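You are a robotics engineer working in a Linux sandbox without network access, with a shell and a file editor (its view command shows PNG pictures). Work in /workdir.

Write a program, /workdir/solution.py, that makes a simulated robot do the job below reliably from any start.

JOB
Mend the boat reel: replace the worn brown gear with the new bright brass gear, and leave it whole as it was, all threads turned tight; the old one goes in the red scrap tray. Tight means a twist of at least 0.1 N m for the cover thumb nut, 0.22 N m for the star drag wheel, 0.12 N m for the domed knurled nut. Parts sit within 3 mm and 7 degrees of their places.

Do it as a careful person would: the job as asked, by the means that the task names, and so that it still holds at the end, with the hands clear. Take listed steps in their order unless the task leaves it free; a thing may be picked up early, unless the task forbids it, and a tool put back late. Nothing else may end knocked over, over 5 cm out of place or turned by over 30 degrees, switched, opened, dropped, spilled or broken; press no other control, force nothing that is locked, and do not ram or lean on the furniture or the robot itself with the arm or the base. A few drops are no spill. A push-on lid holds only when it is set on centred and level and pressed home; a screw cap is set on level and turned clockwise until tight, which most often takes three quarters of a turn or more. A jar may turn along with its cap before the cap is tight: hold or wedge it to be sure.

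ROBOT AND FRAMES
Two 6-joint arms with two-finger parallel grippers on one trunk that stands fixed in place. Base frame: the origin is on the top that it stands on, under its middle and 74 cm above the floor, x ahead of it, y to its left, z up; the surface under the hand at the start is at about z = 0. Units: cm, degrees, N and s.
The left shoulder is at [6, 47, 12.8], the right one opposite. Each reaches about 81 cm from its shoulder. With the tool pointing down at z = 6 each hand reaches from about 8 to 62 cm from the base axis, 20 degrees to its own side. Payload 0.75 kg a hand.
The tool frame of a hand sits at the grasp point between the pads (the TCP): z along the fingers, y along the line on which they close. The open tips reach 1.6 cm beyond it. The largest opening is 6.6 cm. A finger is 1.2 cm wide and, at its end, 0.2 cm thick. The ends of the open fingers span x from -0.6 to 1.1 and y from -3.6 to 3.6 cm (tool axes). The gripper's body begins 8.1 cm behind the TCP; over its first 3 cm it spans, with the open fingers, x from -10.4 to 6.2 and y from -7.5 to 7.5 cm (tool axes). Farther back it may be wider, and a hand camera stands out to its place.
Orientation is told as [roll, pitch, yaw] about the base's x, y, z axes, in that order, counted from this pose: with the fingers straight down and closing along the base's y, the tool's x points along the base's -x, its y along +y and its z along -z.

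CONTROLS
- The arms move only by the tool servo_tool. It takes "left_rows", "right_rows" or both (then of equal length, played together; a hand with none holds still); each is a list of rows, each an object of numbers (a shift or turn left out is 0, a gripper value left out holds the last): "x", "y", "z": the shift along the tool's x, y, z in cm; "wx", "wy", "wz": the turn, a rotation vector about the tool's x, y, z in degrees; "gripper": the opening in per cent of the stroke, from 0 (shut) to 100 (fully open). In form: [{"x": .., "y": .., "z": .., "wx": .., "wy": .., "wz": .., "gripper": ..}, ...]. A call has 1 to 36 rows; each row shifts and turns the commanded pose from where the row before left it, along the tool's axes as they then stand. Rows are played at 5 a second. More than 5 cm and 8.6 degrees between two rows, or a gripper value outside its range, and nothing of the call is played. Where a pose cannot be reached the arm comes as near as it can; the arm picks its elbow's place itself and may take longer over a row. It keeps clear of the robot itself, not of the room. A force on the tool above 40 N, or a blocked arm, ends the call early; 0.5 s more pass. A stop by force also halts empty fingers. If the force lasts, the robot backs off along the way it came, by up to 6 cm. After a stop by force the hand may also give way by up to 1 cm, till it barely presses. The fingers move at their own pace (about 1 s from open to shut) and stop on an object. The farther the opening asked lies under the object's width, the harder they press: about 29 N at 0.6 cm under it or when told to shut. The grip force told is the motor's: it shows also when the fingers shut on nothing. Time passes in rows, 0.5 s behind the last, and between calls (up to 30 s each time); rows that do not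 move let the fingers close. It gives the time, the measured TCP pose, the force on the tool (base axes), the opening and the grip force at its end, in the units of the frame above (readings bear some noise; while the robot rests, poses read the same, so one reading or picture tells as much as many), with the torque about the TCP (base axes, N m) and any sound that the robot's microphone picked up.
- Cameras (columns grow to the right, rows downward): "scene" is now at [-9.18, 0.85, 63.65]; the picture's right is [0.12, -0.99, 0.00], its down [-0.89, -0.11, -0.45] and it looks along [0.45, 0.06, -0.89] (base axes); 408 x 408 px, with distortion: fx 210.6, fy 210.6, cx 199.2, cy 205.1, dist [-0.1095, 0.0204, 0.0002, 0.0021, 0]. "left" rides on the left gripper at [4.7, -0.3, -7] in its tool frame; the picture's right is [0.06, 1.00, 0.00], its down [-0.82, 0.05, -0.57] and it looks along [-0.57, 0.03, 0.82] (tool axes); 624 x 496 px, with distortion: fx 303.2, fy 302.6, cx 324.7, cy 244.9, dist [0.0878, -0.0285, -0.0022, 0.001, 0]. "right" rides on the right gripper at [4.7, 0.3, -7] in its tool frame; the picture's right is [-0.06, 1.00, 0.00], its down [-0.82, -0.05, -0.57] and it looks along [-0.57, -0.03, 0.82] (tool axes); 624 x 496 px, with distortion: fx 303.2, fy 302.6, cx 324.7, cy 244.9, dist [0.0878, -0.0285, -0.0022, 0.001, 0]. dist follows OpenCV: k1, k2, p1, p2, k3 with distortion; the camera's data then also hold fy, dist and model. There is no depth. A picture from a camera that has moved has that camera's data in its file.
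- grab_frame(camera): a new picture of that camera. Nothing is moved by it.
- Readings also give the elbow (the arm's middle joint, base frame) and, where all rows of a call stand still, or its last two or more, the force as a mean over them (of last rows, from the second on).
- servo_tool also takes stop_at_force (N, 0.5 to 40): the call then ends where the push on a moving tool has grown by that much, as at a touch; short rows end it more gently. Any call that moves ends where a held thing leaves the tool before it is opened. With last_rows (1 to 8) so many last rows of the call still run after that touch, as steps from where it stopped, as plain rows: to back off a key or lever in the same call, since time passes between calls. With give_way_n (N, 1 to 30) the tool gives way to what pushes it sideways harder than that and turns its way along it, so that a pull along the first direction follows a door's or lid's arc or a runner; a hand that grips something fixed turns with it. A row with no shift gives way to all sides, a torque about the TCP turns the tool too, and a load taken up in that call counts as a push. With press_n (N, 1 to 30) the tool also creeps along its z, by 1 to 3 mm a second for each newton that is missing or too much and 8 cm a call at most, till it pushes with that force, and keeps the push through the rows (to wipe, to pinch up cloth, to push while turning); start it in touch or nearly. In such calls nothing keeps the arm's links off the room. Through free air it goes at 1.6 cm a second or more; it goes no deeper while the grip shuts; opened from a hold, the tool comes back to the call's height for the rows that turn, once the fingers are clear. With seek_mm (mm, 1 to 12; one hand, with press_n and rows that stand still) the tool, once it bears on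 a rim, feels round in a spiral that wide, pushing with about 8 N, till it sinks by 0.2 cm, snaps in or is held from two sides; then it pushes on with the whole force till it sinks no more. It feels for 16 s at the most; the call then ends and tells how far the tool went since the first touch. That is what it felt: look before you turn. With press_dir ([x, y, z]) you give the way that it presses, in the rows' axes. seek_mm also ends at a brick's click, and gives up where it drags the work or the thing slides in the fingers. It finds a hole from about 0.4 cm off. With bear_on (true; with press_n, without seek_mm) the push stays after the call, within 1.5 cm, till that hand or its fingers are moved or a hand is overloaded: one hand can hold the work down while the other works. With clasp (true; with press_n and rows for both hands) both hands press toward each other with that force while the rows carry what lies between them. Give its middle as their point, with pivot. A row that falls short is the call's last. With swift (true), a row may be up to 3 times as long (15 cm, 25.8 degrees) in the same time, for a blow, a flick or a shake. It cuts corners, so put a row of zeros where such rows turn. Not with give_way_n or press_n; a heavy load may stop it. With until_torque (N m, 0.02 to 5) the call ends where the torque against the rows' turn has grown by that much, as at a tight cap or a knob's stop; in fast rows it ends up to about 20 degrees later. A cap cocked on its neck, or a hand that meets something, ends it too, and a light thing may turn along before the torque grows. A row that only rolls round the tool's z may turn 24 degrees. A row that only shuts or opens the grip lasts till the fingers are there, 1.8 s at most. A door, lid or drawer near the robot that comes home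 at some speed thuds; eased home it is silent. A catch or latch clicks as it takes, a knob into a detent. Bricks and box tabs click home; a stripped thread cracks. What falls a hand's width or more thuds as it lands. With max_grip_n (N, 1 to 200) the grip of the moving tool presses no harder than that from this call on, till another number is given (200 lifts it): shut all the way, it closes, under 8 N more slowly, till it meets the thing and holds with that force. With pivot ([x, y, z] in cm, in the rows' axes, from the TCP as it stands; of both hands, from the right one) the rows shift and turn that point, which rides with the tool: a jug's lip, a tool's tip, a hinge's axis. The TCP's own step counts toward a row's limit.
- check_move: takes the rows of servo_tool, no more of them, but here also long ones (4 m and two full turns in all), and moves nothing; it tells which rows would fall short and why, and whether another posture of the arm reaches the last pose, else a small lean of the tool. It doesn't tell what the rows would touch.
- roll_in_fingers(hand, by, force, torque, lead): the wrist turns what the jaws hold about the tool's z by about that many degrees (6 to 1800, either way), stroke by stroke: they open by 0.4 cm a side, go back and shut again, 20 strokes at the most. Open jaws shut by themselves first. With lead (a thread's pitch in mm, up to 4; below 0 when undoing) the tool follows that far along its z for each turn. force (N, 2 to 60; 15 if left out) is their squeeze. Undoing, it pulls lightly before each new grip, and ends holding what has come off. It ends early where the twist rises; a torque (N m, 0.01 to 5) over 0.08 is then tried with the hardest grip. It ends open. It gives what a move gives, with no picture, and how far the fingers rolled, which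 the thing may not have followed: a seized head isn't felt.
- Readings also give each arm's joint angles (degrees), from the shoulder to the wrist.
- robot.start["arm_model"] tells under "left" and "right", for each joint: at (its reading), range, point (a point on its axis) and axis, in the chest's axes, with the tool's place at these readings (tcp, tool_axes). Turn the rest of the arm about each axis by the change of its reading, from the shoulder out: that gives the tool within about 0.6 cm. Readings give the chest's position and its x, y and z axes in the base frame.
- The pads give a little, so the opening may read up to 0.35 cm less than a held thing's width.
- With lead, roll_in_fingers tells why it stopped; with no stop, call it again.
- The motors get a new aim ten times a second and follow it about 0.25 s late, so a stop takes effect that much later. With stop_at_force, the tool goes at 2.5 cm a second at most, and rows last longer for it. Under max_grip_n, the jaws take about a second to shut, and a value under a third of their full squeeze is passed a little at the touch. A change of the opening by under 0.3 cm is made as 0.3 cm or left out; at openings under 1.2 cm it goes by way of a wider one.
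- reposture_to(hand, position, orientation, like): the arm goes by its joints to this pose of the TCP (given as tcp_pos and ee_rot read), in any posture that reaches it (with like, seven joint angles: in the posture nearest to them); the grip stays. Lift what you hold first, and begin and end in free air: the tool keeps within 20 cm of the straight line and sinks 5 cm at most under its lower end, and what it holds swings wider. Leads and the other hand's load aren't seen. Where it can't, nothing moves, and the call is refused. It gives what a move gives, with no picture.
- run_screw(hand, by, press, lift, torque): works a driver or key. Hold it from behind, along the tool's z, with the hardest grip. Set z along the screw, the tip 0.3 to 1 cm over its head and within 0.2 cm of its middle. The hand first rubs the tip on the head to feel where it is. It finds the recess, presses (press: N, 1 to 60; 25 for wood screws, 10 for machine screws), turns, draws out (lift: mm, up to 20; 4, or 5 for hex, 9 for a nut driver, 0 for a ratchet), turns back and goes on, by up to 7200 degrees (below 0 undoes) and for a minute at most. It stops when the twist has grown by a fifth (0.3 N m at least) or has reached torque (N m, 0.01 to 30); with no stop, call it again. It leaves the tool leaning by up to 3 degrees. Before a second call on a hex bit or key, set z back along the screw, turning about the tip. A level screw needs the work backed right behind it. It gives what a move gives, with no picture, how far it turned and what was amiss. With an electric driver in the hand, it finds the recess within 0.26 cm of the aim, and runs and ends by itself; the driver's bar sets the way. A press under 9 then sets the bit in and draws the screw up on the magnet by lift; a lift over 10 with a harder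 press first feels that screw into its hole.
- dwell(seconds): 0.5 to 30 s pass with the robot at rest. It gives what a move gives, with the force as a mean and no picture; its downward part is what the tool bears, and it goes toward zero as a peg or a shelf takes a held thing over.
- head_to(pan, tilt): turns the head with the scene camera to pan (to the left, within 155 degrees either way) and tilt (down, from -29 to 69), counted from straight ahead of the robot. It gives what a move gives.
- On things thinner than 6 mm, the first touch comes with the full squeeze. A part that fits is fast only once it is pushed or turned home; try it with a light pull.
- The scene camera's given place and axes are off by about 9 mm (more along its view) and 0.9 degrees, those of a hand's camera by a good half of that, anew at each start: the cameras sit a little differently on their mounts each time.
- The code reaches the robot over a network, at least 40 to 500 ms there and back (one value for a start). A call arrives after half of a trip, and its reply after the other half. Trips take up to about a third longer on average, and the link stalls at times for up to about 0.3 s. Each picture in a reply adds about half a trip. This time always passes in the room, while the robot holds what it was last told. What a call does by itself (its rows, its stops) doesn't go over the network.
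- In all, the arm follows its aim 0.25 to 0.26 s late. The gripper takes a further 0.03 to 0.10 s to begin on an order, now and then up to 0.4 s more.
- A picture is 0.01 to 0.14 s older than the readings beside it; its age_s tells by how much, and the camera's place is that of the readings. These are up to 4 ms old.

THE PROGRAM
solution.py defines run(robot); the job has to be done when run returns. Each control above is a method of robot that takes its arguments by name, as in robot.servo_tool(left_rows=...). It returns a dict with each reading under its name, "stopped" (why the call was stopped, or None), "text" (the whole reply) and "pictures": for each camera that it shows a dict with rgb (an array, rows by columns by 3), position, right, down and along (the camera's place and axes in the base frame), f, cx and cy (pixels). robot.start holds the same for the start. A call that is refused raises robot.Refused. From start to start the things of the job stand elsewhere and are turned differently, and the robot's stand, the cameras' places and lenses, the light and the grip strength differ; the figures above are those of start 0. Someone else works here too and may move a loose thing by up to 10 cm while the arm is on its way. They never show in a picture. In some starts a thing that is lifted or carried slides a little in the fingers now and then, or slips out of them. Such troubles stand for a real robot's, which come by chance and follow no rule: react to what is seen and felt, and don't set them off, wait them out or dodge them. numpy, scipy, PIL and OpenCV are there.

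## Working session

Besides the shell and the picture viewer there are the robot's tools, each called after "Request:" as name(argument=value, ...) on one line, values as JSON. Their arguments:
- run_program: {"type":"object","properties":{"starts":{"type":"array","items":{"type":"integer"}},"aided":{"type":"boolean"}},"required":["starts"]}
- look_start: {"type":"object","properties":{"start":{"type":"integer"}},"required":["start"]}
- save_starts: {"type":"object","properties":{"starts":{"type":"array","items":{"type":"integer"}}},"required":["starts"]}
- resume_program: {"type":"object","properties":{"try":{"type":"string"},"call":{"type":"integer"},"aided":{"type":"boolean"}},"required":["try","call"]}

Start 0 reads:
time: 0.0
left_tcp_pos: [29.72, 19.37, 32.27]
left_ee_rot: [0.5, 0.4, 0.0]
left_wrist_force: [0.0, -0.2, -0.1]
left_wrist_torque: [-0.07, -0.04, 0.0]
left_gripper_width: 6.6
left_gripper_force: 0.1
left_joint angles: [49.4, 4.7, 0.0, 65.8, 0.0, 110.2, 49.3]
left_elbow: [11.5, 40.6, 42.2]
right_tcp_pos: [27.42, -9.57, 32.2]
right_ee_rot: [-0.5, 0.4, 0.1]
right_wrist_force: [-0.4, 0.6, 0.2]
right_wrist_torque: [-0.06, 0.03, -0.01]
right_gripper_width: 6.6
right_gripper_force: 0.0
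right_joint angles: [60.2, 21.9, 0.0, 40.7, 0.2, 118.0, 60.1]
right_elbow: [14.28, -32.51, 38.39]
chest position: [-0.02, 0.02, 12.81]
chest axes: [[1.0, -0.0002, 0.0], [0.0002, 1.0, 0.0], [0.0, 0.0, 1.0]]
head pan, tilt: [7.1, 63.2]
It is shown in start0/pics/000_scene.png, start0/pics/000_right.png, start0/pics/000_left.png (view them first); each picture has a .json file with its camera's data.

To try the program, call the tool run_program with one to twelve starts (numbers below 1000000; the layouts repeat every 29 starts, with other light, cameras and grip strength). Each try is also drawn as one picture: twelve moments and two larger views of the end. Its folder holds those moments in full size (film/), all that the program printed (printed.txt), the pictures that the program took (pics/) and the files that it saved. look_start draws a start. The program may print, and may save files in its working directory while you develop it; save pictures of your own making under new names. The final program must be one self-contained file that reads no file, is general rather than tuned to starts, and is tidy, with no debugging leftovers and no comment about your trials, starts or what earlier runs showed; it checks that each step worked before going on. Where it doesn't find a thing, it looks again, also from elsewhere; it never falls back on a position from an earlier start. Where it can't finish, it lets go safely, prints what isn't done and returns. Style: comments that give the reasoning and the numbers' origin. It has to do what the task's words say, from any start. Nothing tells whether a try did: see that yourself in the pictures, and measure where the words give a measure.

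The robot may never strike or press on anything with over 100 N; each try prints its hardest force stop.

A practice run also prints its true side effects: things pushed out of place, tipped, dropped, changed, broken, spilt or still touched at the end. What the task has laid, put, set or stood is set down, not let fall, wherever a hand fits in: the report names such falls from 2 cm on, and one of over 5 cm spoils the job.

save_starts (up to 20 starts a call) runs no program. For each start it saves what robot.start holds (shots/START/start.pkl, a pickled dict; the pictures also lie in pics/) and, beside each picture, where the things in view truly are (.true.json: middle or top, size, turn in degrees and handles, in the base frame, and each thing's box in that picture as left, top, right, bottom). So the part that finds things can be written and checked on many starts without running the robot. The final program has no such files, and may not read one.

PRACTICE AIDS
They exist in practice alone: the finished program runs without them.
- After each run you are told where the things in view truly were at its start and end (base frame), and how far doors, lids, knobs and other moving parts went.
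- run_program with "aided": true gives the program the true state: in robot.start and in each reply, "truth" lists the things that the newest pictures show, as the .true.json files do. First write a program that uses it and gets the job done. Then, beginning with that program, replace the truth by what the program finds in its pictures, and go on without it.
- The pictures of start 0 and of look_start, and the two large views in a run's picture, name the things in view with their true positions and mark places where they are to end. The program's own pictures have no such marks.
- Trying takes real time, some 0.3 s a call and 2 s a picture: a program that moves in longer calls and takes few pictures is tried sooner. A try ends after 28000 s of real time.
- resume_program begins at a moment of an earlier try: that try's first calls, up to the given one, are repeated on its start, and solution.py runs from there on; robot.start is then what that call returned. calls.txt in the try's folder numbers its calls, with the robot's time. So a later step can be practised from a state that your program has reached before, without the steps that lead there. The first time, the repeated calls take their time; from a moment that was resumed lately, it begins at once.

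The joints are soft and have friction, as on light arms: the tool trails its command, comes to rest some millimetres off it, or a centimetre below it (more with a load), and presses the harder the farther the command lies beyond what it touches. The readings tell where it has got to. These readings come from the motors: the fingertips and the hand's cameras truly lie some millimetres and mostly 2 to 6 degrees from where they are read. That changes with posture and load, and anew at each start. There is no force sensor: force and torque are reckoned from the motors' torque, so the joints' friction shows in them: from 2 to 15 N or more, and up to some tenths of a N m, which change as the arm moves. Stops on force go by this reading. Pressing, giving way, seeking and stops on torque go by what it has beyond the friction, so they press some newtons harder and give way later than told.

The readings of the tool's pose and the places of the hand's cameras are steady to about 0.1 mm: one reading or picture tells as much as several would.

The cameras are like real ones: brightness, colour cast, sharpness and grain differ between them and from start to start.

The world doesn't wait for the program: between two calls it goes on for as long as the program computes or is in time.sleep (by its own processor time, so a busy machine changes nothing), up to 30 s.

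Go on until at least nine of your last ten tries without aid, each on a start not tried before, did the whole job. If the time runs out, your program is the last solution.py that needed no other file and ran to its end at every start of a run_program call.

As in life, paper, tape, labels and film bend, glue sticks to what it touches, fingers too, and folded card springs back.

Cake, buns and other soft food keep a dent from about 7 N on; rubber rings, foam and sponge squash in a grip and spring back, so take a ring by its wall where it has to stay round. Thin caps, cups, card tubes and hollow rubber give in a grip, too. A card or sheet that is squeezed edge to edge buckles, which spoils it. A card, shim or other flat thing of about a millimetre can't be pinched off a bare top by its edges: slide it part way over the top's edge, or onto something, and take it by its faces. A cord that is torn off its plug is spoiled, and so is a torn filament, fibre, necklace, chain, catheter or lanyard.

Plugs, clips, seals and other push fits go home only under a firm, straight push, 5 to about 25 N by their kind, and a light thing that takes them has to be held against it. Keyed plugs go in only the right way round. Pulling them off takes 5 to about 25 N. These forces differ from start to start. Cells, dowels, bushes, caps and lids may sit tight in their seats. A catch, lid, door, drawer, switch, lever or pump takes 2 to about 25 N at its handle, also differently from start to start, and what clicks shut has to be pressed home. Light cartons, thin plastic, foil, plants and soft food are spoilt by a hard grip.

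```bash
cd /workdir; ls -laR . | head -50; cat start0/pics/*.json; nproc; free -g; python3 -c "import cv2, numpy, scipy; print(cv2.__version__, numpy.__version__, scipy.__version__)"
```

```text
.:
total 16
drwxr-xr-x  4 agent agent 4096 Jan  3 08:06 .
drwxr-xr-x 22 root  root  4096 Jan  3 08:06 ..
drwxr-xr-x  2 agent agent 4096 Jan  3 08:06 pics
drwxr-xr-x  3 agent agent 4096 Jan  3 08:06 start0

./pics:
total 8
drwxr-xr-x 2 agent agent 4096 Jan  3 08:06 .
drwxr-xr-x 4 agent agent 4096 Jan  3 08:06 ..

./start0:
total 12
drwxr-xr-x 3 agent agent 4096 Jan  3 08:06 .
drwxr-xr-x 4 agent agent 4096 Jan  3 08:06 ..
drwxr-xr-x 2 agent agent 4096 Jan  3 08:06 pics

./start0/pics:
total 1076
drwxr-xr-x 2 agent agent   4096 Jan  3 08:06 .
drwxr-xr-x 3 agent agent   4096 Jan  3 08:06 ..
-rw-r--r-- 1 agent agent    273 Jan  1  1970 000_left.json
-rw-r--r-- 1 agent agent 363502 Jan  1  1970 000_left.png
-rw-r--r-- 1 agent agent    275 Jan  1  1970 000_right.json
-rw-r--r-- 1 agent agent 440188 Jan  1  1970 000_right.png
-rw-r--r-- 1 agent agent    272 Jan  1  1970 000_scene.json
-rw-r--r-- 1 agent agent 273830 Jan  1  1970 000_scene.png
{"position": [25.04, 19.06, 39.32], "right": [-0.0578, 0.9983, 0.0105], "down": [0.8211, 0.0414, 0.5691], "along": [0.5678, 0.0415, -0.8221], "f": 303.2, "cx": 324.7, "cy": 244.9, "fy": 302.6, "dist": [0.0878, -0.0285, -0.0022, 0.001, 0], "model": "radial", "age_s": 0.016}{"position": [22.68, -9.34, 39.15], "right": [0.0595, 0.9982, -0.0081], "down": [0.8212, -0.0443, 0.5688], "along": [0.5675, -0.0405, -0.8224], "f": 303.2, "cx": 324.7, "cy": 244.9, "fy": 302.6, "dist": [0.0878, -0.0285, -0.0022, 0.001, 0], "model": "radial", "age_s": 0.039}{"position": [-9.18, 0.85, 63.65], "right": [0.1231, -0.9924, 0.0], "down": [-0.8855, -0.1099, -0.4515], "along":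 [0.4481, 0.0556, -0.8923], "f": 210.6, "cx": 199.2, "cy": 205.1, "fy": 210.6, "dist": [-0.1095, 0.0204, 0.0002, 0.0021, 0], "model": "radial", "age_s": 0.027}2
               total        used        free      shared  buff/cache   available
Mem:               3           0           3           0           0           3
Swap:              0           0           0
4.12.0 2.3.5 1.16.1
```

View /workdir/start0/pics/000_scene.png

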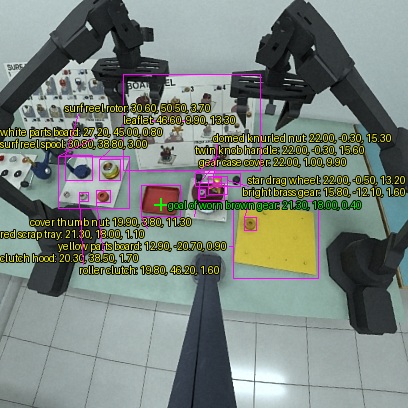

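View /workdir/start0/pics/000_right.png

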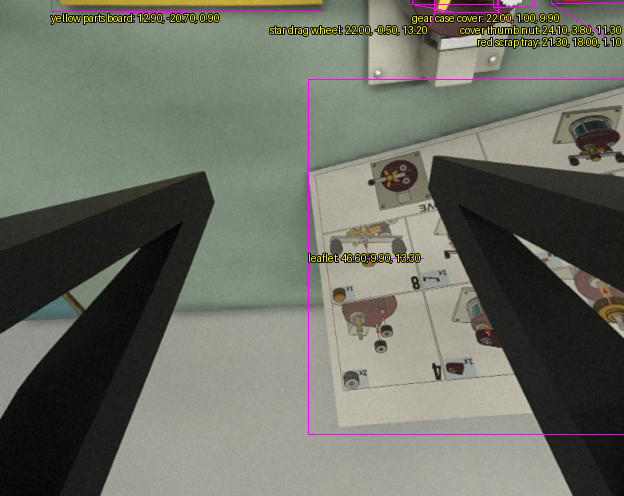

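View /workdir/start0/pics/000_left.png

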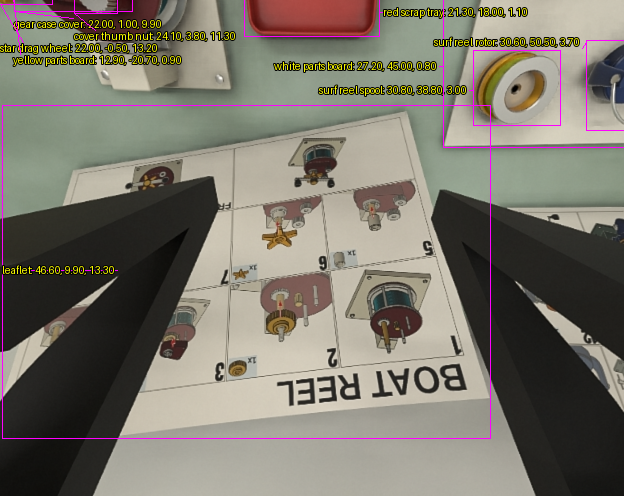

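Request:
save_starts(starts=[0,1,2,3,4,5,6,7,8,9,10,11,12,13,14])

```text
shots/0: start.pkl, pics/000_scene.true.json, pics/000_right.true.json, pics/000_left.true.json
shots/1: start.pkl, pics/000_scene.true.json, pics/000_right.true.json, pics/000_left.true.json
shots/2: start.pkl, pics/000_scene.true.json, pics/000_right.true.json, pics/000_left.true.json
shots/3: start.pkl, pics/000_scene.true.json, pics/000_right.true.json, pics/000_left.true.json
shots/4: start.pkl, pics/000_scene.true.json, pics/000_right.true.json, pics/000_left.true.json
shots/5: start.pkl, pics/000_scene.true.json, pics/000_right.true.json, pics/000_left.true.json
shots/6: start.pkl, pics/000_scene.true.json, pics/000_right.true.json, pics/000_left.true.json
shots/7: start.pkl, pics/000_scene.true.json, pics/000_right.true.json, pics/000_left.true.json
shots/8: start.pkl, pics/000_scene.true.json, pics/000_right.true.json, pics/000_left.true.json
shots/9: start.pkl, pics/000_scene.true.json, pics/000_right.true.json, pics/000_left.true.json
shots/10: start.pkl, pics/000_scene.true.json, pics/000_right.true.json, pics/000_left.true.json
shots/11: start.pkl, pics/000_scene.true.json, pics/000_right.true.json, pics/000_left.true.json
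shots/12: start.pkl, pics/000_scene.true.json, pics/000_right.true.json, pics/000_left.true.json
shots/13: start.pkl, pics/000_scene.true.json, pics/000_right.true.json, pics/000_left.true.json
shots/14: start.pkl, pics/000_scene.true.json, pics/000_right.true.json, pics/000_left.true.json
```

Request:
save_starts(starts=[15,16,17,18,19,20,21,22,23,24,25,26,27,28,29,30])

```text
shots/15: start.pkl, pics/000_scene.true.json, pics/000_right.true.json, pics/000_left.true.json
shots/16: start.pkl, pics/000_scene.true.json, pics/000_right.true.json, pics/000_left.true.json
shots/17: start.pkl, pics/000_scene.true.json, pics/000_right.true.json, pics/000_left.true.json
shots/18: start.pkl, pics/000_scene.true.json, pics/000_right.true.json, pics/000_left.true.json
shots/19: start.pkl, pics/000_scene.true.json, pics/000_right.true.json, pics/000_left.true.json
shots/20: start.pkl, pics/000_scene.true.json, pics/000_right.true.json, pics/000_left.true.json
shots/21: start.pkl, pics/000_scene.true.json, pics/000_right.true.json, pics/000_left.true.json
shots/22: start.pkl, pics/000_scene.true.json, pics/000_right.true.json, pics/000_left.true.json
shots/23: start.pkl, pics/000_scene.true.json, pics/000_right.true.json, pics/000_left.true.json
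shots/24: start.pkl, pics/000_scene.true.json, pics/000_right.true.json, pics/000_left.true.json
shots/25: start.pkl, pics/000_scene.true.json, pics/000_right.true.json, pics/000_left.true.json
shots/26: start.pkl, pics/000_scene.true.json, pics/000_right.true.json, pics/000_left.true.json
shots/27: start.pkl, pics/000_scene.true.json, pics/000_right.true.json, pics/000_left.true.json
shots/28: start.pkl, pics/000_scene.true.json, pics/000_right.true.json, pics/000_left.true.json
shots/29: start.pkl, pics/000_scene.true.json, pics/000_right.true.json, pics/000_left.true.json
shots/30: start.pkl, pics/000_scene.true.json, pics/000_right.true.json, pics/000_left.true.json
```

```bash
cd /workdir; ls shots/0 shots/0/pics; cat shots/0/pics/000_scene.true.json; python3 -c "
import pickle
d=pickle.load(open('shots/0/start.pkl','rb'))
for k,v in d.items():
    if k=='pictures':
        for c,p in v.items(): print(c,{a:(b if a!='rgb' else b.shape) for a,b in p.items()})
    else: print(k,repr(v))
"
```

```text
shots/0:
pics
start.pkl

shots/0/pics:
000_left.json
000_left.png
000_left.true.json
000_right.json
000_right.png
000_right.true.json
000_scene.json
000_scene.png
000_scene.true.json
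{"time_s": 0.0, "things": [{"name": "bright brass gear", "centre": [15.8, -12.1, 1.6], "size": [3.8, 3.8, 1.5], "yaw": -44.0, "tilt": 0, "foot_top_z": [0.8, 2.3], "box": [244, 217, 256, 230]}, {"name": "gear case cover", "centre": [22.0, 1.0, 9.9], "size": [7.2, 5.8, 3.0], "yaw": -90.0, "tilt": 0, "foot_top_z": [8.4, 11.4], "box": [199, 183, 224, 200]}, {"name": "twin knob handle", "centre": [22.0, -0.3, 15.6], "size": [12.3, 2.1, 3.3], "yaw": -90.0, "tilt": 0, "foot_top_z": [13.9, 17.2], "box": [195, 173, 240, 186]}, {"name": "cover thumb nut", "centre": [24.1, 3.8, 11.3], "size": [2.0, 2.0, 1.4], "yaw": -90.0, "tilt": 0, "foot_top_z": [10.6, 12.0]}, {"name": "cover thumb nut", "centre": [19.9, 3.8, 11.3], "size": [2.0, 2.0, 1.4], "yaw": -90.0, "tilt": 0, "foot_top_z": [10.6, 12.0], "box": [198, 189, 205, 197]}, {"name": "star drag wheel", "centre": [22.0, -0.5, 13.2], "size": [5.4, 5.6, 1.0], "yaw": -90.0, "tilt": 0, "foot_top_z": [12.7, 13.7], "box": [208, 176, 227, 194]}, {"name": "domed knurled nut", "centre": [22.0, -0.3, 15.3], "size": [2.1, 2.1, 1.6], "yaw": -90.0, "tilt": 0, "foot_top_z": [14.5, 16.0], "box": [213, 177, 221, 185]}, {"name": "red scrap tray", "top": [21.3, 18.0, 0.4], "size": [11.0, 9.0], "yaw": -90.0}, {"name": "leaflet", "centre": [46.6, 9.9, 13.3], "size": [42.0, 19.3, 26.5], "yaw": -79.0, "tilt": 0, "foot_top_z": [0.0, 26.5], "box": [123, 74, 260, 170]}, {"name": "red scrap tray", "centre": [21.3, 18.0, 1.1], "size": [12.0, 10.0, 2.2], "yaw": -90.0, "tilt": 0, "foot_top_z": [0.0, 2.2], "box": [141, 185, 180, 216]}, {"name": "surf reel spool", "centre": [30.8, 38.8, 3.0], "size": [6.1, 6.1, 4.4], "yaw": -90.0, "tilt": 0, "foot_top_z": [0.8, 5.2], "box": [99, 159, 120, 180]}, {"name": "yellow parts board", "centre": [12.9, -20.7, 0.9], "size":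 [25.0, 20.8, 1.8], "yaw": -94.0, "tilt": 0, "foot_top_z": [0.0, 1.8], "box": [233, 201, 318, 278]}, {"name": "clutch hood", "centre": [20.3, 38.5, 1.7], "size": [3.8, 3.8, 1.9], "yaw": -90.0, "tilt": 0, "foot_top_z": [0.8, 2.7], "box": [96, 190, 110, 202]}, {"name": "white parts board", "centre": [27.2, 45.0, 0.8], "size": [22.0, 20.3, 1.6], "yaw": -90.0, "tilt": 0, "foot_top_z": [0.0, 1.6], "box": [58, 156, 129, 208]}, {"name": "roller clutch", "centre": [19.8, 46.2, 1.6], "size": [2.8, 2.8, 1.6], "yaw": -90.0, "tilt": 0, "foot_top_z": [0.8, 2.4], "box": [79, 192, 88, 201]}, {"name": "surf reel rotor", "centre": [30.6, 50.5, 3.7], "size": [8.7, 6.9, 5.8], "yaw": -90.0, "tilt": 0, "foot_top_z": [0.8, 6.6], "box": [65, 155, 92, 180]}]}stopped None
text 'time: 0.0\nleft_tcp_pos: [29.72, 19.37, 32.27]\nleft_ee_rot: [0.5, 0.4, 0.0]\nleft_wrist_force: [0.0, -0.2, -0.1]\nleft_wrist_torque: [-0.07, -0.04, 0.0]\nleft_gripper_width: 6.6\nleft_gripper_force: 0.1\nleft_joint angles: [49.4, 4.7, 0.0, 65.8, 0.0, 110.2, 49.3]\nleft_elbow: [11.5, 40.6, 42.2]\nright_tcp_pos: [27.42, -9.57, 32.2]\nright_ee_rot: [-0.5, 0.4, 0.1]\nright_wrist_force: [-0.4, 0.6, 0.2]\nright_wrist_torque: [-0.06, 0.03, -0.01]\nright_gripper_width: 6.6\nright_gripper_force: 0.0\nright_joint angles: [60.2, 21.9, 0.0, 40.7, 0.2, 118.0, 60.1]\nright_elbow: [14.28, -32.51, 38.39]\nchest position: [-0.02, 0.02, 12.81]\nchest axes: [[1.0, -0.0002, 0.0], [0.0002, 1.0, 0.0], [0.0, 0.0, 1.0]]\nhead pan, tilt: [7.1, 63.2]'
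time 0.0
left_tcp_pos [29.72, 19.37, 32.27]
left_ee_rot [0.5, 0.4, 0.0]
left_wrist_force [0.0, -0.2, -0.1]
left_wrist_torque [-0.07, -0.04, 0.0]
left_gripper_width 6.6
left_gripper_force 0.1
left_joint angles [49.4, 4.7, 0.0, 65.8, 0.0, 110.2, 49.3]
left_elbow [11.5, 40.6, 42.2]
right_tcp_pos [27.42, -9.57, 32.2]
right_ee_rot [-0.5, 0.4, 0.1]
right_wrist_force [-0.4, 0.6, 0.2]
right_wrist_torque [-0.06, 0.03, -0.01]
right_gripper_width 6.6
right_gripper_force 0.0
right_joint angles [60.2, 21.9, 0.0, 40.7, 0.2, 118.0, 60.1]
right_elbow [14.28, -32.51, 38.39]
chest position [-0.02, 0.02, 12.81]
chest axes [[1.0, -0.0002, 0.0], [0.0002, 1.0, 0.0], [0.0, 0.0, 1.0]]
head pan, tilt [7.1, 63.2]
scene {'position': array([-9.18,  0.85, 63.65]), 'right': array([ 0.1231, -0.9924,  0.    ]), 'down': array([-0.8855, -0.1099, -0.4515]), 'along': array([ 0.4481,  0.0556, -0.8923]), 'f': 210.6, 'cx': 199.2, 'cy': 205.1, 'fy': 210.6, 'dist': array([-0.1095,  0.0204,  0.0002,  0.0021,  0.    ]), 'model': 'radial', 'age_s': 0.027, 'rgb': (408, 408, 3)}
right {'position': array([22.68, -9.34, 39.15]), 'right': array([ 0.0595,  0.9982, -0.0081]), 'down': array([ 0.8212, -0.0443,  0.5688]), 'along': array([ 0.5675, -0.0405, -0.8224]), 'f': 303.2, 'cx': 324.7, 'cy': 244.9, 'fy': 302.6, 'dist': array([ 0.0878, -0.0285, -0.0022,  0.001 ,  0.    ]), 'model': 'radial', 'age_s': 0.039, 'rgb': (496, 624, 3)}
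left {'position': array([25.04, 19.06, 39.32]), 'right': array([-0.0578,  0.9983,  0.0105]), 'down': array([0.8211, 0.0414, 0.5691]), 'along': array([ 0.5678,  0.0415, -0.8221]), 'f': 303.2, 'cx': 324.7, 'cy': 244.9, 'fy': 302.6, 'dist': array([ 0.0878, -0.0285, -0.0022,  0.001 ,  0.    ]), 'model': 'radial', 'age_s': 0.016, 'rgb': (496, 624, 3)}
arm_model {'left': {'at': [49.36, 4.66, 0.01, 65.83, -0.01, 110.22, 49.31], 'range': [[-175.0, 175.0], [-104.0, 70.0], [0.0, 0.0], [2.0, 178.0], [-175.0, 175.0], [-105.0, 126.0], [-175.0, 175.0]], 'point': [[6.0, 47.0, -4.8], [6.0, 47.0, 0.0], [6.0, 47.0, 0.0], [11.45, 40.65, 29.42], [23.73, 26.34, 36.1], [29.87, 19.19, 39.44], [29.79, 19.29, 28.97]], 'axis': [[0.0, 0.0, -1.0], [0.7588, 0.6513, 0.0], [0.0, 0.0, 0.0], [0.7588, 0.6513, 0.0], [-0.6139, 0.7153, -0.3339], [0.7588, 0.6513, 0.0001], [0.008, -0.0095, 0.9999]], 'slides': [False, False, False, False, False, False, False], 'tcp': [29.72, 19.38, 19.47], 'tool_axes': [[-1.0, 0.0, 0.0072], [0.0001, 1.0, 0.0095], [-0.0072, 0.0095, -0.9999]]}, 'right': {'at': [60.15, 21.91, 0.0, 40.75, 0.19, 117.99, 60.08], 'range': [[-175.0, 175.0], [-104.0, 70.0], [0.0, 0.0], [2.0, 178.0], [-175.0, 175.0], [-105.0, 126.0], [-175.0, 175.0]], 'point': [[6.0, -47.0, -4.8], [6.0, -47.0, 0.0], [6.0, -47.0, 0.0], [14.32, -32.5, 25.61], [23.16, -17.09, 34.8], [27.58, -9.38, 39.39], [27.5, -9.47, 28.92]], 'axis': [[0.0, 0.0, 1.0], [-0.8674, 0.4977, 0.0], [0.0, 0.0, 0.0], [-0.8674, 0.4977, 0.0], [0.4421, 0.7704, 0.4593], [-0.8681, 0.4963, 0.003], [-0.0082, -0.0084, -0.9999]], 'slides': [False, False, False, False, False, False, False], 'tcp': [27.43, -9.55, 19.42], 'tool_axes': [[-1.0, -0.002, 0.0074], [-0.0021, 1.0, -0.0083], [-0.0074, -0.0084, -0.9999]]}}
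```

```bash
cd /workdir; cat > summ.py <<'E'
import json,pickle,glob
for s in range(31):
    th={}
    for c in ['scene','left','right']:
        for t in json.load(open(f'shots/{s}/pics/000_{c}.true.json'))['things']:
            if 'centre' in t: th[(t['name'],tuple(t['centre']))]=t
    d=pickle.load(open(f'shots/{s}/start.pkl','rb'))
    print('==',s,d['left_tcp_pos'],d['right_tcp_pos'],d['head pan, tilt'],d['chest position'])
    o=[]
    for (n,c),t in sorted(th.items()):
        if any(k in n for k in['gear','handle','nut','star','red','yellow','leaflet']):
            o.append(f"{n[:14]} {c} {t['size'] if s<3 or 'yellow' in n else ''} {t['yaw']}")
        else: o.append(n[:12]+str(c[:2]))
    print('  '+' | '.join(o))
E
python3 summ.py | head -24
python3 -c "
from PIL import Image
W=Image.new('RGB',(408*4,408*3))
for i in range(12):
    W.paste(Image.open(f'shots/{i}/pics/000_scene.png'),(408*(i%4),408*(i//4)))
W.save('m.png')
"
```

```text
== 0 [29.72, 19.37, 32.27] [27.42, -9.57, 32.2] [7.1, 63.2] [-0.02, 0.02, 12.81]
  bright brass g (15.8, -12.1, 1.6) [3.8, 3.8, 1.5] -44.0 | clutch hood(20.3, 38.5) | cover thumb nu (19.9, 3.8, 11.3) [2.0, 2.0, 1.4] -90.0 | cover thumb nu (24.1, 3.8, 11.3) [2.0, 2.0, 1.4] -90.0 | domed knurled  (22.0, -0.3, 15.3) [2.1, 2.1, 1.6] -90.0 | gear case cove (22.0, 1.0, 9.9) [7.2, 5.8, 3.0] -90.0 | leaflet (46.6, 9.9, 13.3) [42.0, 19.3, 26.5] -79.0 | red scrap tray (21.3, 18.0, 1.1) [12.0, 10.0, 2.2] -90.0 | roller clutc(19.8, 46.2) | star drag whee (22.0, -0.5, 13.2) [5.4, 5.6, 1.0] -90.0 | surf reel ro(30.6, 50.5) | surf reel sp(30.8, 38.8) | twin knob hand (22.0, -0.3, 15.6) [12.3, 2.1, 3.3] -90.0 | white parts (27.2, 45.0) | yellow parts b (12.9, -20.7, 0.9) [25.0, 20.8, 1.8] -94.0
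== 1 [27.67, 8.75, 32.17] [26.0, -12.88, 32.23] [0.6, 62.0] [0.01, 0.0, 12.8]
  bright brass g (14.5, -5.7, 0.8) [3.8, 3.8, 1.5] -176.0 | clutch hood(25.3, 33.5) | cover thumb nu (24.9, -1.2, 11.3) [2.0, 2.0, 1.4] -90.0 | cover thumb nu (29.1, -1.2, 11.3) [2.0, 2.0, 1.4] -90.0 | domed knurled  (27.0, -5.3, 15.3) [2.1, 2.1, 1.6] -90.0 | gear case cove (27.0, -4.0, 9.9) [7.2, 5.8, 3.0] -90.0 | leaflet (60.2, 1.9, 13.3) [42.0, 19.3, 26.5] -88.0 | red scrap tray (26.3, 13.0, 1.1) [12.0, 10.0, 2.2] -90.0 | roller clutc(24.8, 41.2) | star drag whee (27.0, -5.5, 13.2) [5.4, 5.6, 1.0] -90.0 | surf reel sp(35.8, 33.8) | twin knob hand (27.0, -5.3, 15.6) [12.3, 2.1, 3.3] -90.0 | white parts (32.2, 40.0) | yellow parts b (31.2, -26.0, 0.9) [25.0, 20.8, 1.8] -90.0
== 2 [30.03, 47.02, 32.59] [30.14, -18.7, 32.37] [-7.8, 61.2] [-0.01, 0.0, 12.81]
  bright brass g (13.5, -12.2, 0.8) [3.8, 3.8, 1.5] -55.0 | clutch hood(25.3, 33.5) | cover thumb nu (24.9, -1.2, 11.3) [2.0, 2.0, 1.4] -90.0 | cover thumb nu (29.1, -1.2, 11.3) [2.0, 2.0, 1.4] -90.0 | domed knurled  (27.0, -5.3, 15.3) [2.1, 2.1, 1.6] -90.0 | gear case cove (27.0, -4.0, 9.9) [7.2, 5.8, 3.0] -90.0 | pinion beari(24.8, 47.8) | roller clutc(24.8, 41.2) | star drag whee (27.0, -5.5, 13.2) [5.4, 5.6, 1.0] -90.0 | surf reel ro(35.6, 45.5) | surf reel sp(35.8, 33.8) | twin knob hand (27.0, -5.3, 15.6) [12.3, 2.1, 3.3] -90.0 | white parts (32.2, 40.0) | white spacer(27.0, -5.3) | yellow parts b (31.2, -26.0, 0.9) [25.0, 20.8, 1.8] -90.0
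== 3 [30.23, 18.57, 32.32] [27.31, -9.95, 32.14] [-0.4, 61.2] [0.0, -0.0, 12.8]
  bright brass g (20.4, -16.9, 1.6)  -31.0 | clutch hood(20.3, 38.5) | cover thumb nu (19.9, 3.8, 11.3)  -90.0 | cover thumb nu (24.1, 3.8, 11.3)  -90.0 | domed knurled  (22.0, -0.3, 15.3)  -90.0 | gear case cove (22.0, 1.0, 9.9)  -90.0 | leaflet (53.4, 1.3, 13.3)  -92.0 | red scrap tray (21.3, 18.0, 1.1)  -90.0 | roller clutc(19.8, 46.2) | star drag whee (22.0, -0.5, 13.2)  -90.0 | surf reel ro(30.6, 50.5) | surf reel sp(30.8, 38.8) | twin knob hand (22.0, -0.3, 15.6)  -90.0 | white parts (27.2, 45.0) | yellow parts b (22.9, -22.3, 0.9) [25.0, 20.8, 1.8] -91.0
== 4 [30.07, 47.05, 32.55] [29.14, -20.13, 32.29] [-9.4, 59.7] [-0.01, -0.0, 12.81]
  bright brass g (24.8, -22.5, 1.5)  122.0 | clutch hood(25.3, 33.5) | cover thumb nu (24.9, -1.2, 11.3)  -90.0 | cover thumb nu (29.1, -1.2, 11.3)  -90.0 | domed knurled  (27.0, -5.3, 15.3)  -90.0 | gear case cove (27.0, -4.0, 9.9)  -90.0 | pinion beari(24.8, 47.8) | roller clutc(24.8, 41.2) | star drag whee (27.0, -5.5, 13.2)  -90.0 | surf reel ro(35.6, 45.5) | surf reel sp(35.8, 33.8) | twin knob hand (27.0, -5.3, 15.6)  -90.0 | white parts (32.2, 40.0) | white spacer(27.0, -5.3) | yellow parts b (32.4, -31.2, 0.9) [25.0, 20.8, 1.8] -116.0
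== 5 [27.1, 22.91, 35.25] [30.05, -46.99, 32.6] [0.2, 61.3] [0.0, 0.0, 12.79]
  bright brass g (16.5, 11.0, 0.8)  171.0 | clutch hood(25.3, 38.5) | cover thumb nu (24.9, 3.8, 11.3)  -90.0 | cover thumb nu (29.1, 3.8, 11.3)  -90.0 | domed knurled  (27.0, -0.3, 15.3)  -90.0 | gear case cove (27.0, 1.0, 9.9)  -90.0 | red scrap tray (26.3, 18.0, 1.1)  -90.0 | roller clutc(24.8, 46.2) | star drag whee (27.0, -0.5, 13.2)  -90.0 | surf reel ro(35.6, 50.5) | surf reel sp(35.8, 38.8) | twin knob hand (27.0, -0.3, 15.6)  -90.0 | white parts (32.2, 45.0) | yellow parts b (31.2, -21.0, 0.9) [25.0, 20.8, 1.8] -90.0
== 6 [30.14, 18.68, 32.25] [27.81, -8.36, 32.16] [8.5, 63.7] [0.02, -0.01, 12.8]
  bright brass g (23.6, -15.7, 1.6)  -163.0 | clutch hood(20.3, 38.5) | cover thumb nu (19.9, 3.8, 11.3)  -90.0 | cover thumb nu (24.1, 3.8, 11.3)  -90.0 | domed knurled  (22.0, -0.3, 15.3)  -90.0 | gear case cove (22.0, 1.0, 9.9)  -90.0 | leaflet (54.6, 3.8, 13.3)  -86.0 | red scrap tray (21.3, 18.0, 1.1)  -90.0 | roller clutc(19.8, 46.2) | star drag whee (22.0, -0.5, 13.2)  -90.0 | surf reel ro(30.6, 50.5) | surf reel sp(30.8, 38.8) | twin knob hand (22.0, -0.3, 15.6)  -90.0 | white parts (27.2, 45.0) | yellow parts b (27.2, -22.4, 0.9) [25.0, 20.8, 1.8] -109.0
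== 7 [30.79, 17.65, 32.3] [26.11, -12.7, 32.23] [-0.9, 63.0] [-0.01, 0.01, 12.8]
  bright brass g (13.7, -17.4, 1.2)  -92.0 | clutch hood(20.3, 38.5) | cover thumb nu (19.9, 3.8, 11.3)  -90.0 | cover thumb nu (24.1, 3.8, 11.3)  -90.0 | domed knurled  (22.0, -0.3, 15.3)  -90.0 | gear case cove (22.0, 1.0, 9.9)  -90.0 | leaflet (49.7, -3.6, 13.3)  -96.0 | red scrap tray (21.3, 18.0, 1.1)  -90.0 | roller clutc(19.8, 46.2) | star drag whee (22.0, -0.5, 13.2)  -90.0 | surf reel sp(30.8, 38.8) | twin knob hand (22.0, -0.3, 15.6)  -90.0 | white parts (27.2, 45.0) | white spacer(22.0, -0.3) | yellow parts b (25.1, -19.9, 0.9) [25.0, 20.8, 1.8] -94.0
== 8 [26.29, 12.38, 32.21] [28.12, -7.42, 32.08] [-1.3, 61.0] [-0.0, 0.01, 12.8]
  bright brass g (29.8, -16.0, 1.6)  -53.0 | clutch hood(20.3, 38.5) | cover thumb nu (19.9, 3.8, 11.3)  -90.0 | cover thumb nu (24.1, 3.8, 11.3)  -90.0 | domed knurled  (22.0, -0.3, 15.3)  -90.0 | gear case cove (22.0, 1.0, 9.9)  -90.0 | leaflet (52.9, -6.9, 13.3)  -100.0 | red scrap tray (21.3, 18.0, 1.1)  -90.0 | star drag whee (22.0, -0.5, 13.2)  -90.0 | surf reel sp(30.8, 38.8) | twin knob hand (22.0, -0.3, 15.6)  -90.0 | yellow parts b (23.1, -26.0, 0.9) [25.0, 20.8, 1.8] -110.0
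== 9 [27.53, 22.29, 32.32] [28.0, -7.76, 32.15] [5.9, 66.0] [-0.02, 0.0, 12.8]
  bright brass g (15.8, -15.5, 1.6)  121.0 | clutch hood(25.3, 43.5) | cover thumb nu (24.9, 8.8, 11.3)  -90.0 | cover thumb nu (29.1, 8.8, 11.3)  -90.0 | domed knurled  (27.0, 4.7, 15.3)  -90.0 | gear case cove (27.0, 6.0, 9.9)  -90.0 | leaflet (53.1, -11.9, 13.3)  -109.0 | red scrap tray (26.3, 23.0, 1.1)  -90.0 | roller clutc(24.8, 51.2) | star drag whee (27.0, 4.5, 13.2)  -90.0 | surf reel sp(35.8, 43.8) | twin knob hand (27.0, 4.7, 15.6)  -90.0 | white parts (32.2, 50.0) | white spacer(27.0, 4.7) | yellow parts b (20.4, -20.1, 0.9) [25.0, 20.8, 1.8] -64.0
== 10 [30.63, 18.04, 32.21] [27.67, -8.76, 32.15] [0.6, 68.8] [-0.0, 0.02, 12.79]
  bright brass g (1.4, -16.2, 1.2)  116.0 | clutch hood(20.3, 38.5) | cover thumb nu (19.9, 3.8, 11.3)  -90.0 | cover thumb nu (24.1, 3.8, 11.3)  -90.0 | domed knurled  (22.0, -0.3, 15.3)  -90.0 | gear case cove (22.0, 1.0, 9.9)  -90.0 | leaflet (48.6, -9.5, 13.3)  -106.0 | red scrap tray (21.3, 18.0, 1.1)  -90.0 | roller clutc(19.8, 46.2) | star drag whee (22.0, -0.5, 13.2)  -90.0 | surf reel ro(30.6, 50.5) | surf reel sp(30.8, 38.8) | twin knob hand (22.0, -0.3, 15.6)  -90.0 | white parts (27.2, 45.0) | yellow parts b (15.3, -21.5, 0.9) [25.0, 20.8, 1.8] -73.0
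== 11 [30.05, 47.01, 34.21] [30.15, -36.27, 34.55] [-25.2, 61.9] [-0.0, 0.0, 12.79]
  bright brass g (3.7, -16.2, 0.8)  49.0 | cover thumb nu (24.9, -11.2, 11.3)  -90.0 | cover thumb nu (29.1, -11.2, 11.3)  -90.0 | domed knurled  (27.0, -15.3, 15.3)  -90.0 | gear case cove (27.0, -14.0, 9.9)  -90.0 | leaflet (60.7, 49.0, 13.3)  -90.0 | pinion beari(24.8, 37.8) | roller clutc(24.8, 31.2) | star drag whee (27.0, -15.5, 13.2)  -90.0 | surf reel ro(35.6, 35.5) | surf reel sp(35.8, 23.8) | twin knob hand (27.0, -15.3, 15.6)  -90.0 | white parts (32.2, 30.0) | white spacer(27.0, -15.3) | yellow parts b (31.2, -36.0, 0.9) [25.0, 20.8, 1.8] -90.0Traceback (most recent call last):
  File "/workdir/summ.py", line 14, in <module>
    print('  '+' | '.join(o))
    ~~~~~^^^^^^^^^^^^^^^^^^^^
BrokenPipeError: [Errno 32] Broken pipe
```

View /workdir/m.png

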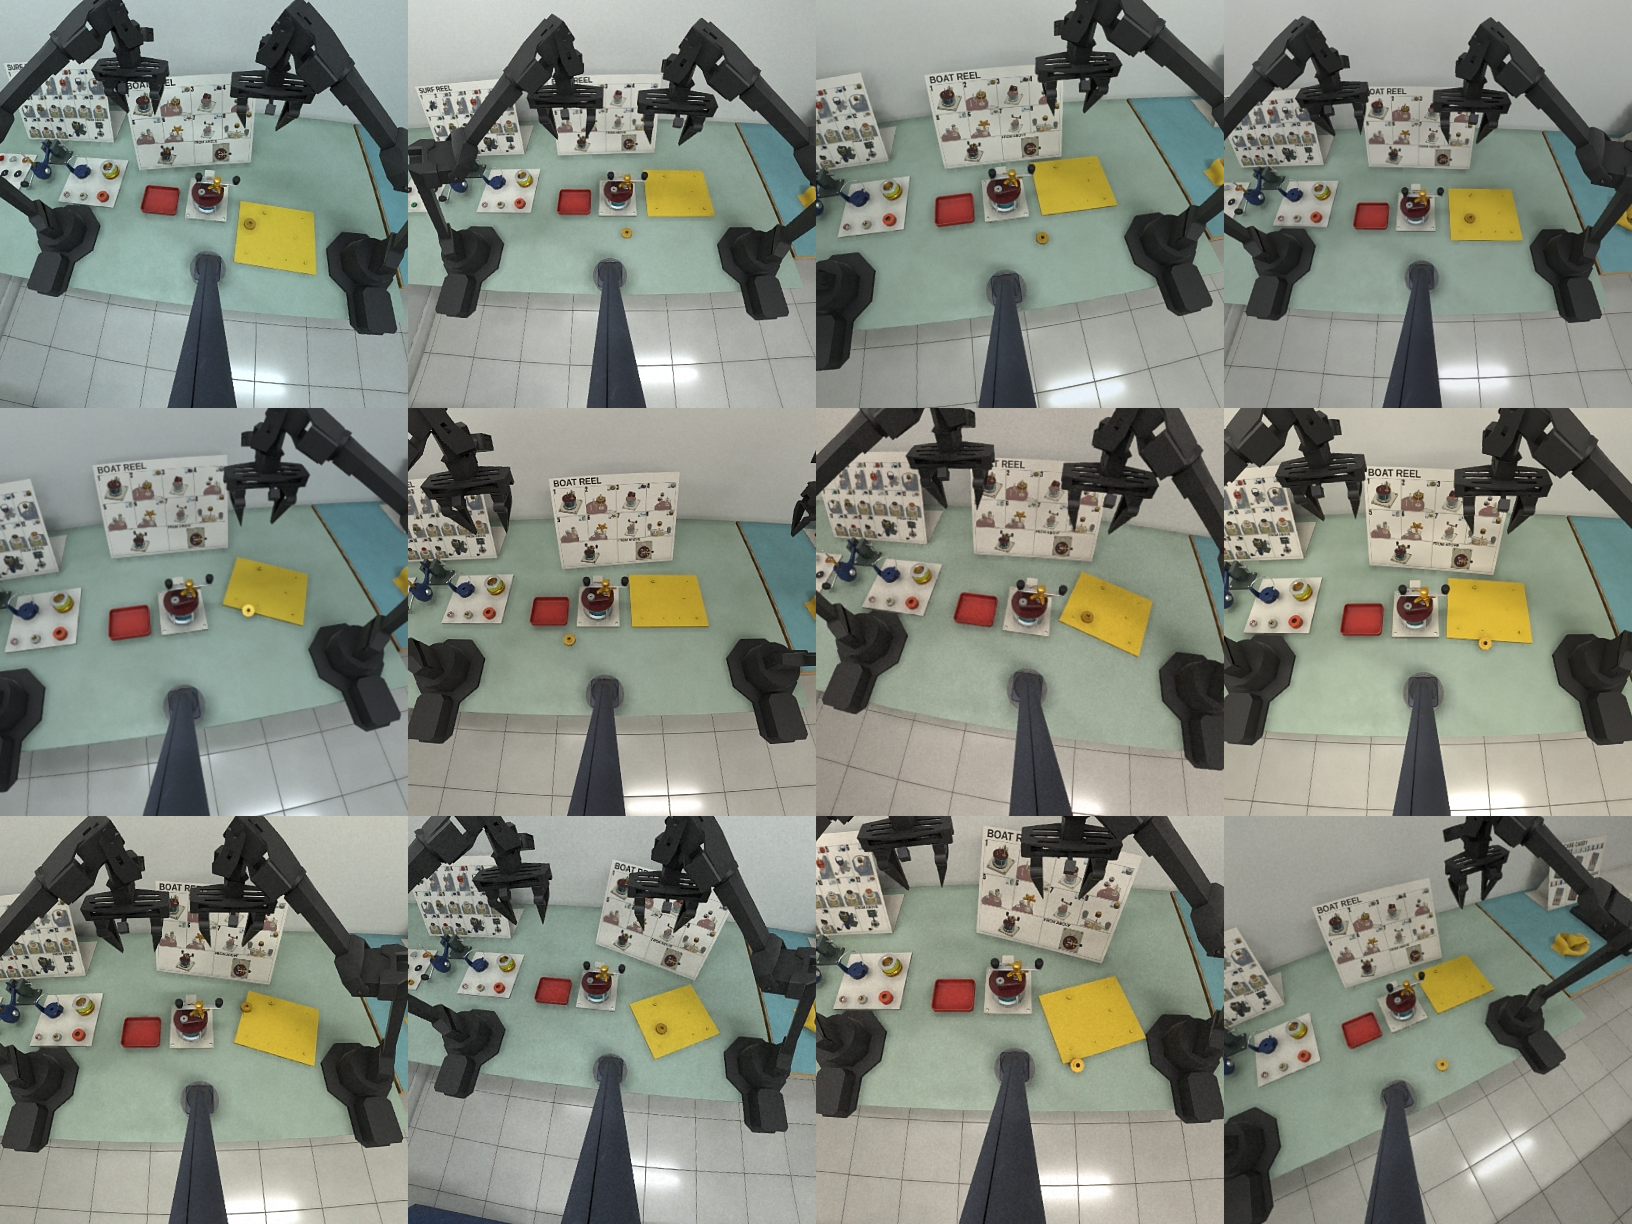

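```bash
cd /workdir; cat > summ.py <<'E'
import json,pickle,glob
names={}
for s in range(31):
    th={}
    for c in ['scene','left','right']:
        for t in json.load(open(f'shots/{s}/pics/000_{c}.true.json'))['things']:
            if 'centre' in t: th[t['name']]=t; names[t['name']]=t
    d=pickle.load(open(f'shots/{s}/start.pkl','rb'))
    g=th.get('bright brass gear',{}); y=th.get('yellow parts board',{}); l=th.get('leaflet',{})
    print(s,'dome',th['domed knurled nut']['centre'],th['twin knob handle']['yaw'],'gear',g.get('centre'),g.get('tilt'),'board',y.get('centre'),y.get('yaw'),'tray',th.get('red scrap tray',{}).get('centre'),'leaf',l.get('centre'),l.get('yaw'))
for n,t in names.items(): print(n,t)
E
python3 summ.py
```

```text
0 dome [22.0, -0.3, 15.3] -90.0 gear [15.8, -12.1, 1.6] 0 board [12.9, -20.7, 0.9] -94.0 tray [21.3, 18.0, 1.1] leaf [46.6, 9.9, 13.3] -79.0
1 dome [27.0, -5.3, 15.3] -90.0 gear [14.5, -5.7, 0.8] 0 board [31.2, -26.0, 0.9] -90.0 tray [26.3, 13.0, 1.1] leaf [60.2, 1.9, 13.3] -88.0
2 dome [27.0, -5.3, 15.3] -90.0 gear [13.5, -12.2, 0.8] 0 board [31.2, -26.0, 0.9] -90.0 tray None leaf None None
3 dome [22.0, -0.3, 15.3] -90.0 gear [20.4, -16.9, 1.6] 0 board [22.9, -22.3, 0.9] -91.0 tray [21.3, 18.0, 1.1] leaf [53.4, 1.3, 13.3] -92.0
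4 dome [27.0, -5.3, 15.3] -90.0 gear [24.8, -22.5, 1.5] 25 board [32.4, -31.2, 0.9] -116.0 tray None leaf None None
5 dome [27.0, -0.3, 15.3] -90.0 gear [16.5, 11.0, 0.8] 0 board [31.2, -21.0, 0.9] -90.0 tray [26.3, 18.0, 1.1] leaf None None
6 dome [22.0, -0.3, 15.3] -90.0 gear [23.6, -15.7, 1.6] 0 board [27.2, -22.4, 0.9] -109.0 tray [21.3, 18.0, 1.1] leaf [54.6, 3.8, 13.3] -86.0
7 dome [22.0, -0.3, 15.3] -90.0 gear [13.7, -17.4, 1.2] 16 board [25.1, -19.9, 0.9] -94.0 tray [21.3, 18.0, 1.1] leaf [49.7, -3.6, 13.3] -96.0
8 dome [22.0, -0.3, 15.3] -90.0 gear [29.8, -16.0, 1.6] 0 board [23.1, -26.0, 0.9] -110.0 tray [21.3, 18.0, 1.1] leaf [52.9, -6.9, 13.3] -100.0
9 dome [27.0, 4.7, 15.3] -90.0 gear [15.8, -15.5, 1.6] 0 board [20.4, -20.1, 0.9] -64.0 tray [26.3, 23.0, 1.1] leaf [53.1, -11.9, 13.3] -109.0
10 dome [22.0, -0.3, 15.3] -90.0 gear [1.4, -16.2, 1.2] 15 board [15.3, -21.5, 0.9] -73.0 tray [21.3, 18.0, 1.1] leaf [48.6, -9.5, 13.3] -106.0
11 dome [27.0, -15.3, 15.3] -90.0 gear [3.7, -16.2, 0.8] 0 board [31.2, -36.0, 0.9] -90.0 tray None leaf [60.7, 49.0, 13.3] -90.0
12 dome [27.0, -5.3, 15.3] -90.0 gear [14.4, 10.1, 0.8] 0 board [31.2, -26.0, 0.9] -90.0 tray [26.3, 13.0, 1.1] leaf [63.3, -8.6, 13.3] -91.0
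13 dome [22.0, -0.3, 15.3] -90.0 gear [11.2, -15.6, 0.8] 0 board [26.2, -21.0, 0.9] -90.0 tray [21.3, 18.0, 1.1] leaf [54.5, -7.5, 13.3] -85.0
14 dome [27.0, -10.3, 15.3] -90.0 gear [33.6, -16.8, 1.2] 13 board [31.2, -31.0, 0.9] -90.0 tray None leaf None None
15 dome [22.0, -0.3, 15.3] -90.0 gear [16.4, -18.9, 1.6] 0 board [20.3, -23.1, 0.9] -78.0 tray [21.3, 18.0, 1.1] leaf [52.8, 3.1, 13.3] -82.0
16 dome [27.0, 4.7, 15.3] -90.0 gear [22.3, -19.6, 1.6] 0 board [26.9, -19.9, 0.9] -100.0 tray [26.3, 23.0, 1.1] leaf [58.0, 6.8, 13.3] -97.0
17 dome [27.0, -0.3, 15.3] -90.0 gear [34.7, -9.1, 1.2] 13 board [31.9, -23.8, 0.9] -83.0 tray [26.3, 18.0, 1.1] leaf [58.2, -4.2, 13.3] -81.0
18 dome [27.0, -5.3, 15.3] -90.0 gear [9.4, -23.6, 0.8] 0 board [31.2, -26.0, 0.9] -90.0 tray [26.3, 13.0, 1.1] leaf [59.1, -3.6, 13.3] -91.0
19 dome [22.0, -0.3, 15.3] -90.0 gear [15.6, -15.4, 1.6] 0 board [16.7, -22.5, 0.9] -116.0 tray [21.3, 18.0, 1.1] leaf [51.2, 3.5, 13.3] -73.0
20 dome [22.0, -5.3, 15.3] -90.0 gear [22.4, -15.9, 1.6] 0 board [24.7, -28.1, 0.9] -75.0 tray [21.3, 13.0, 1.1] leaf [56.2, -12.9, 13.3] -92.0
21 dome [27.0, -5.3, 15.3] -90.0 gear [33.6, -14.4, 1.2] 14 board [33.7, -29.2, 0.9] -107.0 tray [26.3, 13.0, 1.1] leaf [60.7, -8.5, 13.3] -89.0
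22 dome [27.0, -0.3, 15.3] -90.0 gear [28.9, -19.9, 1.6] 0 board [29.3, -22.7, 0.9] -97.0 tray [26.3, 18.0, 1.1] leaf [56.4, 10.4, 13.3] -88.0
23 dome [22.0, -0.3, 15.3] -90.0 gear [8.2, -22.9, 1.3] 19 board [19.2, -21.1, 0.9] -77.0 tray [21.3, 18.0, 1.1] leaf [55.0, 0.5, 13.3] -85.0
24 dome [27.0, -5.3, 15.3] -90.0 gear [25.4, -21.7, 1.6] 0 board [28.2, -26.0, 0.9] -90.0 tray [26.3, 13.0, 1.1] leaf [56.5, -20.4, 13.3] -86.0
25 dome [22.0, -10.3, 15.3] -90.0 gear [16.4, -33.0, 1.2] 13 board [29.0, -35.5, 0.9] -83.0 tray None leaf [55.2, -20.6, 13.3] -92.0
26 dome [27.0, 4.7, 15.3] -90.0 gear [26.4, -20.6, 1.6] 0 board [28.6, -21.1, 0.9] -55.0 tray [26.3, 23.0, 1.1] leaf [61.8, 11.4, 13.3] -92.0
27 dome [27.0, -5.3, 15.3] -90.0 gear [6.3, -10.9, 0.8] 0 board [31.2, -26.0, 0.9] -90.0 tray [26.3, 13.0, 1.1] leaf [61.9, -8.2, 13.3] -93.0
28 dome [22.0, -0.3, 15.3] -90.0 gear [36.0, -3.1, 0.8] 0 board [26.2, -21.0, 0.9] -90.0 tray [21.3, 18.0, 1.1] leaf [56.1, -8.4, 13.3] -88.0
29 dome [22.0, -0.3, 15.3] -90.0 gear [15.8, -12.1, 1.6] 0 board [12.9, -20.7, 0.9] -94.0 tray [21.3, 18.0, 1.1] leaf [46.6, 9.9, 13.3] -79.0
30 dome [27.0, -5.3, 15.3] -90.0 gear [14.5, -5.7, 0.8] 0 board [31.2, -26.0, 0.9] -90.0 tray [26.3, 13.0, 1.1] leaf [60.2, 1.9, 13.3] -88.0
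bright brass gear {'name': 'bright brass gear', 'centre': [14.5, -5.7, 0.8], 'size': [3.8, 3.8, 1.5], 'yaw': -176.0, 'tilt': 0, 'foot_top_z': [0.0, 1.5]}
gear case cover {'name': 'gear case cover', 'centre': [27.0, -4.0, 9.9], 'size': [7.2, 5.8, 3.0], 'yaw': -90.0, 'tilt': 0, 'foot_top_z': [8.4, 11.4], 'box': [397, 48, 496, 131]}
twin knob handle {'name': 'twin knob handle', 'centre': [27.0, -5.3, 15.6], 'size': [12.3, 2.1, 3.3], 'yaw': -90.0, 'tilt': 0, 'foot_top_z': [13.9, 17.2], 'box': [363, 87, 558, 144]}
cover thumb nut {'name': 'cover thumb nut', 'centre': [24.9, -1.2, 11.3], 'size': [2.0, 2.0, 1.4], 'yaw': -90.0, 'tilt': 0, 'foot_top_z': [10.6, 12.0], 'box': [477, 46, 513, 81]}
star drag wheel {'name': 'star drag wheel', 'centre': [27.0, -5.5, 13.2], 'size': [5.4, 5.6, 1.0], 'yaw': -90.0, 'tilt': 0, 'foot_top_z': [12.7, 13.7], 'box': [402, 63, 480, 146]}
domed knurled nut {'name': 'domed knurled nut', 'centre': [27.0, -5.3, 15.3], 'size': [2.1, 2.1, 1.6], 'yaw': -90.0, 'tilt': 0, 'foot_top_z': [14.5, 16.0], 'box': [430, 94, 467, 130]}
leaflet {'name': 'leaflet', 'centre': [60.2, 1.9, 13.3], 'size': [42.0, 19.3, 26.5], 'yaw': -88.0, 'tilt': 0, 'foot_top_z': [0.0, 26.5], 'box': [310, 247, 655, 506]}
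red scrap tray {'name': 'red scrap tray', 'centre': [26.3, 13.0, 1.1], 'size': [12.0, 10.0, 2.2], 'yaw': -90.0, 'tilt': 0, 'foot_top_z': [0.0, 2.2], 'box': [521, -20, 657, 108]}
surf reel spool {'name': 'surf reel spool', 'centre': [35.8, 33.8, 3.0], 'size': [6.1, 6.1, 4.4], 'yaw': -90.0, 'tilt': 0, 'foot_top_z': [0.8, 5.2]}
yellow parts board {'name': 'yellow parts board', 'centre': [31.2, -26.0, 0.9], 'size': [25.0, 20.8, 1.8], 'yaw': -90.0, 'tilt': 0, 'foot_top_z': [0.0, 1.8], 'box': [85, 16, 343, 218]}
clutch hood {'name': 'clutch hood', 'centre': [25.3, 33.5, 1.7], 'size': [3.8, 3.8, 1.9], 'yaw': -90.0, 'tilt': 0, 'foot_top_z': [0.8, 2.7]}
white parts board {'name': 'white parts board', 'centre': [32.2, 40.0, 0.8], 'size': [22.0, 20.3, 1.6], 'yaw': -90.0, 'tilt': 0, 'foot_top_z': [0.0, 1.6]}
roller clutch {'name': 'roller clutch', 'centre': [24.8, 41.2, 1.6], 'size': [2.8, 2.8, 1.6], 'yaw': -90.0, 'tilt': 0, 'foot_top_z': [0.8, 2.4]}
surf reel rotor {'name': 'surf reel rotor', 'centre': [30.6, 50.5, 3.7], 'size': [8.7, 6.9, 5.8], 'yaw': -90.0, 'tilt': 0, 'foot_top_z': [0.8, 6.6]}
white spacer sleeve {'name': 'white spacer sleeve', 'centre': [27.0, -5.3, 11.5], 'size': [1.8, 1.8, 2.4], 'yaw': -90.0, 'tilt': 0, 'foot_top_z': [10.3, 12.7], 'box': [422, 92, 429, 101]}
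pinion bearing {'name': 'pinion bearing', 'centre': [19.8, 42.8, 1.6], 'size': [2.2, 2.2, 0.8], 'yaw': -90.0, 'tilt': 0, 'foot_top_z': [1.2, 2.0]}
```

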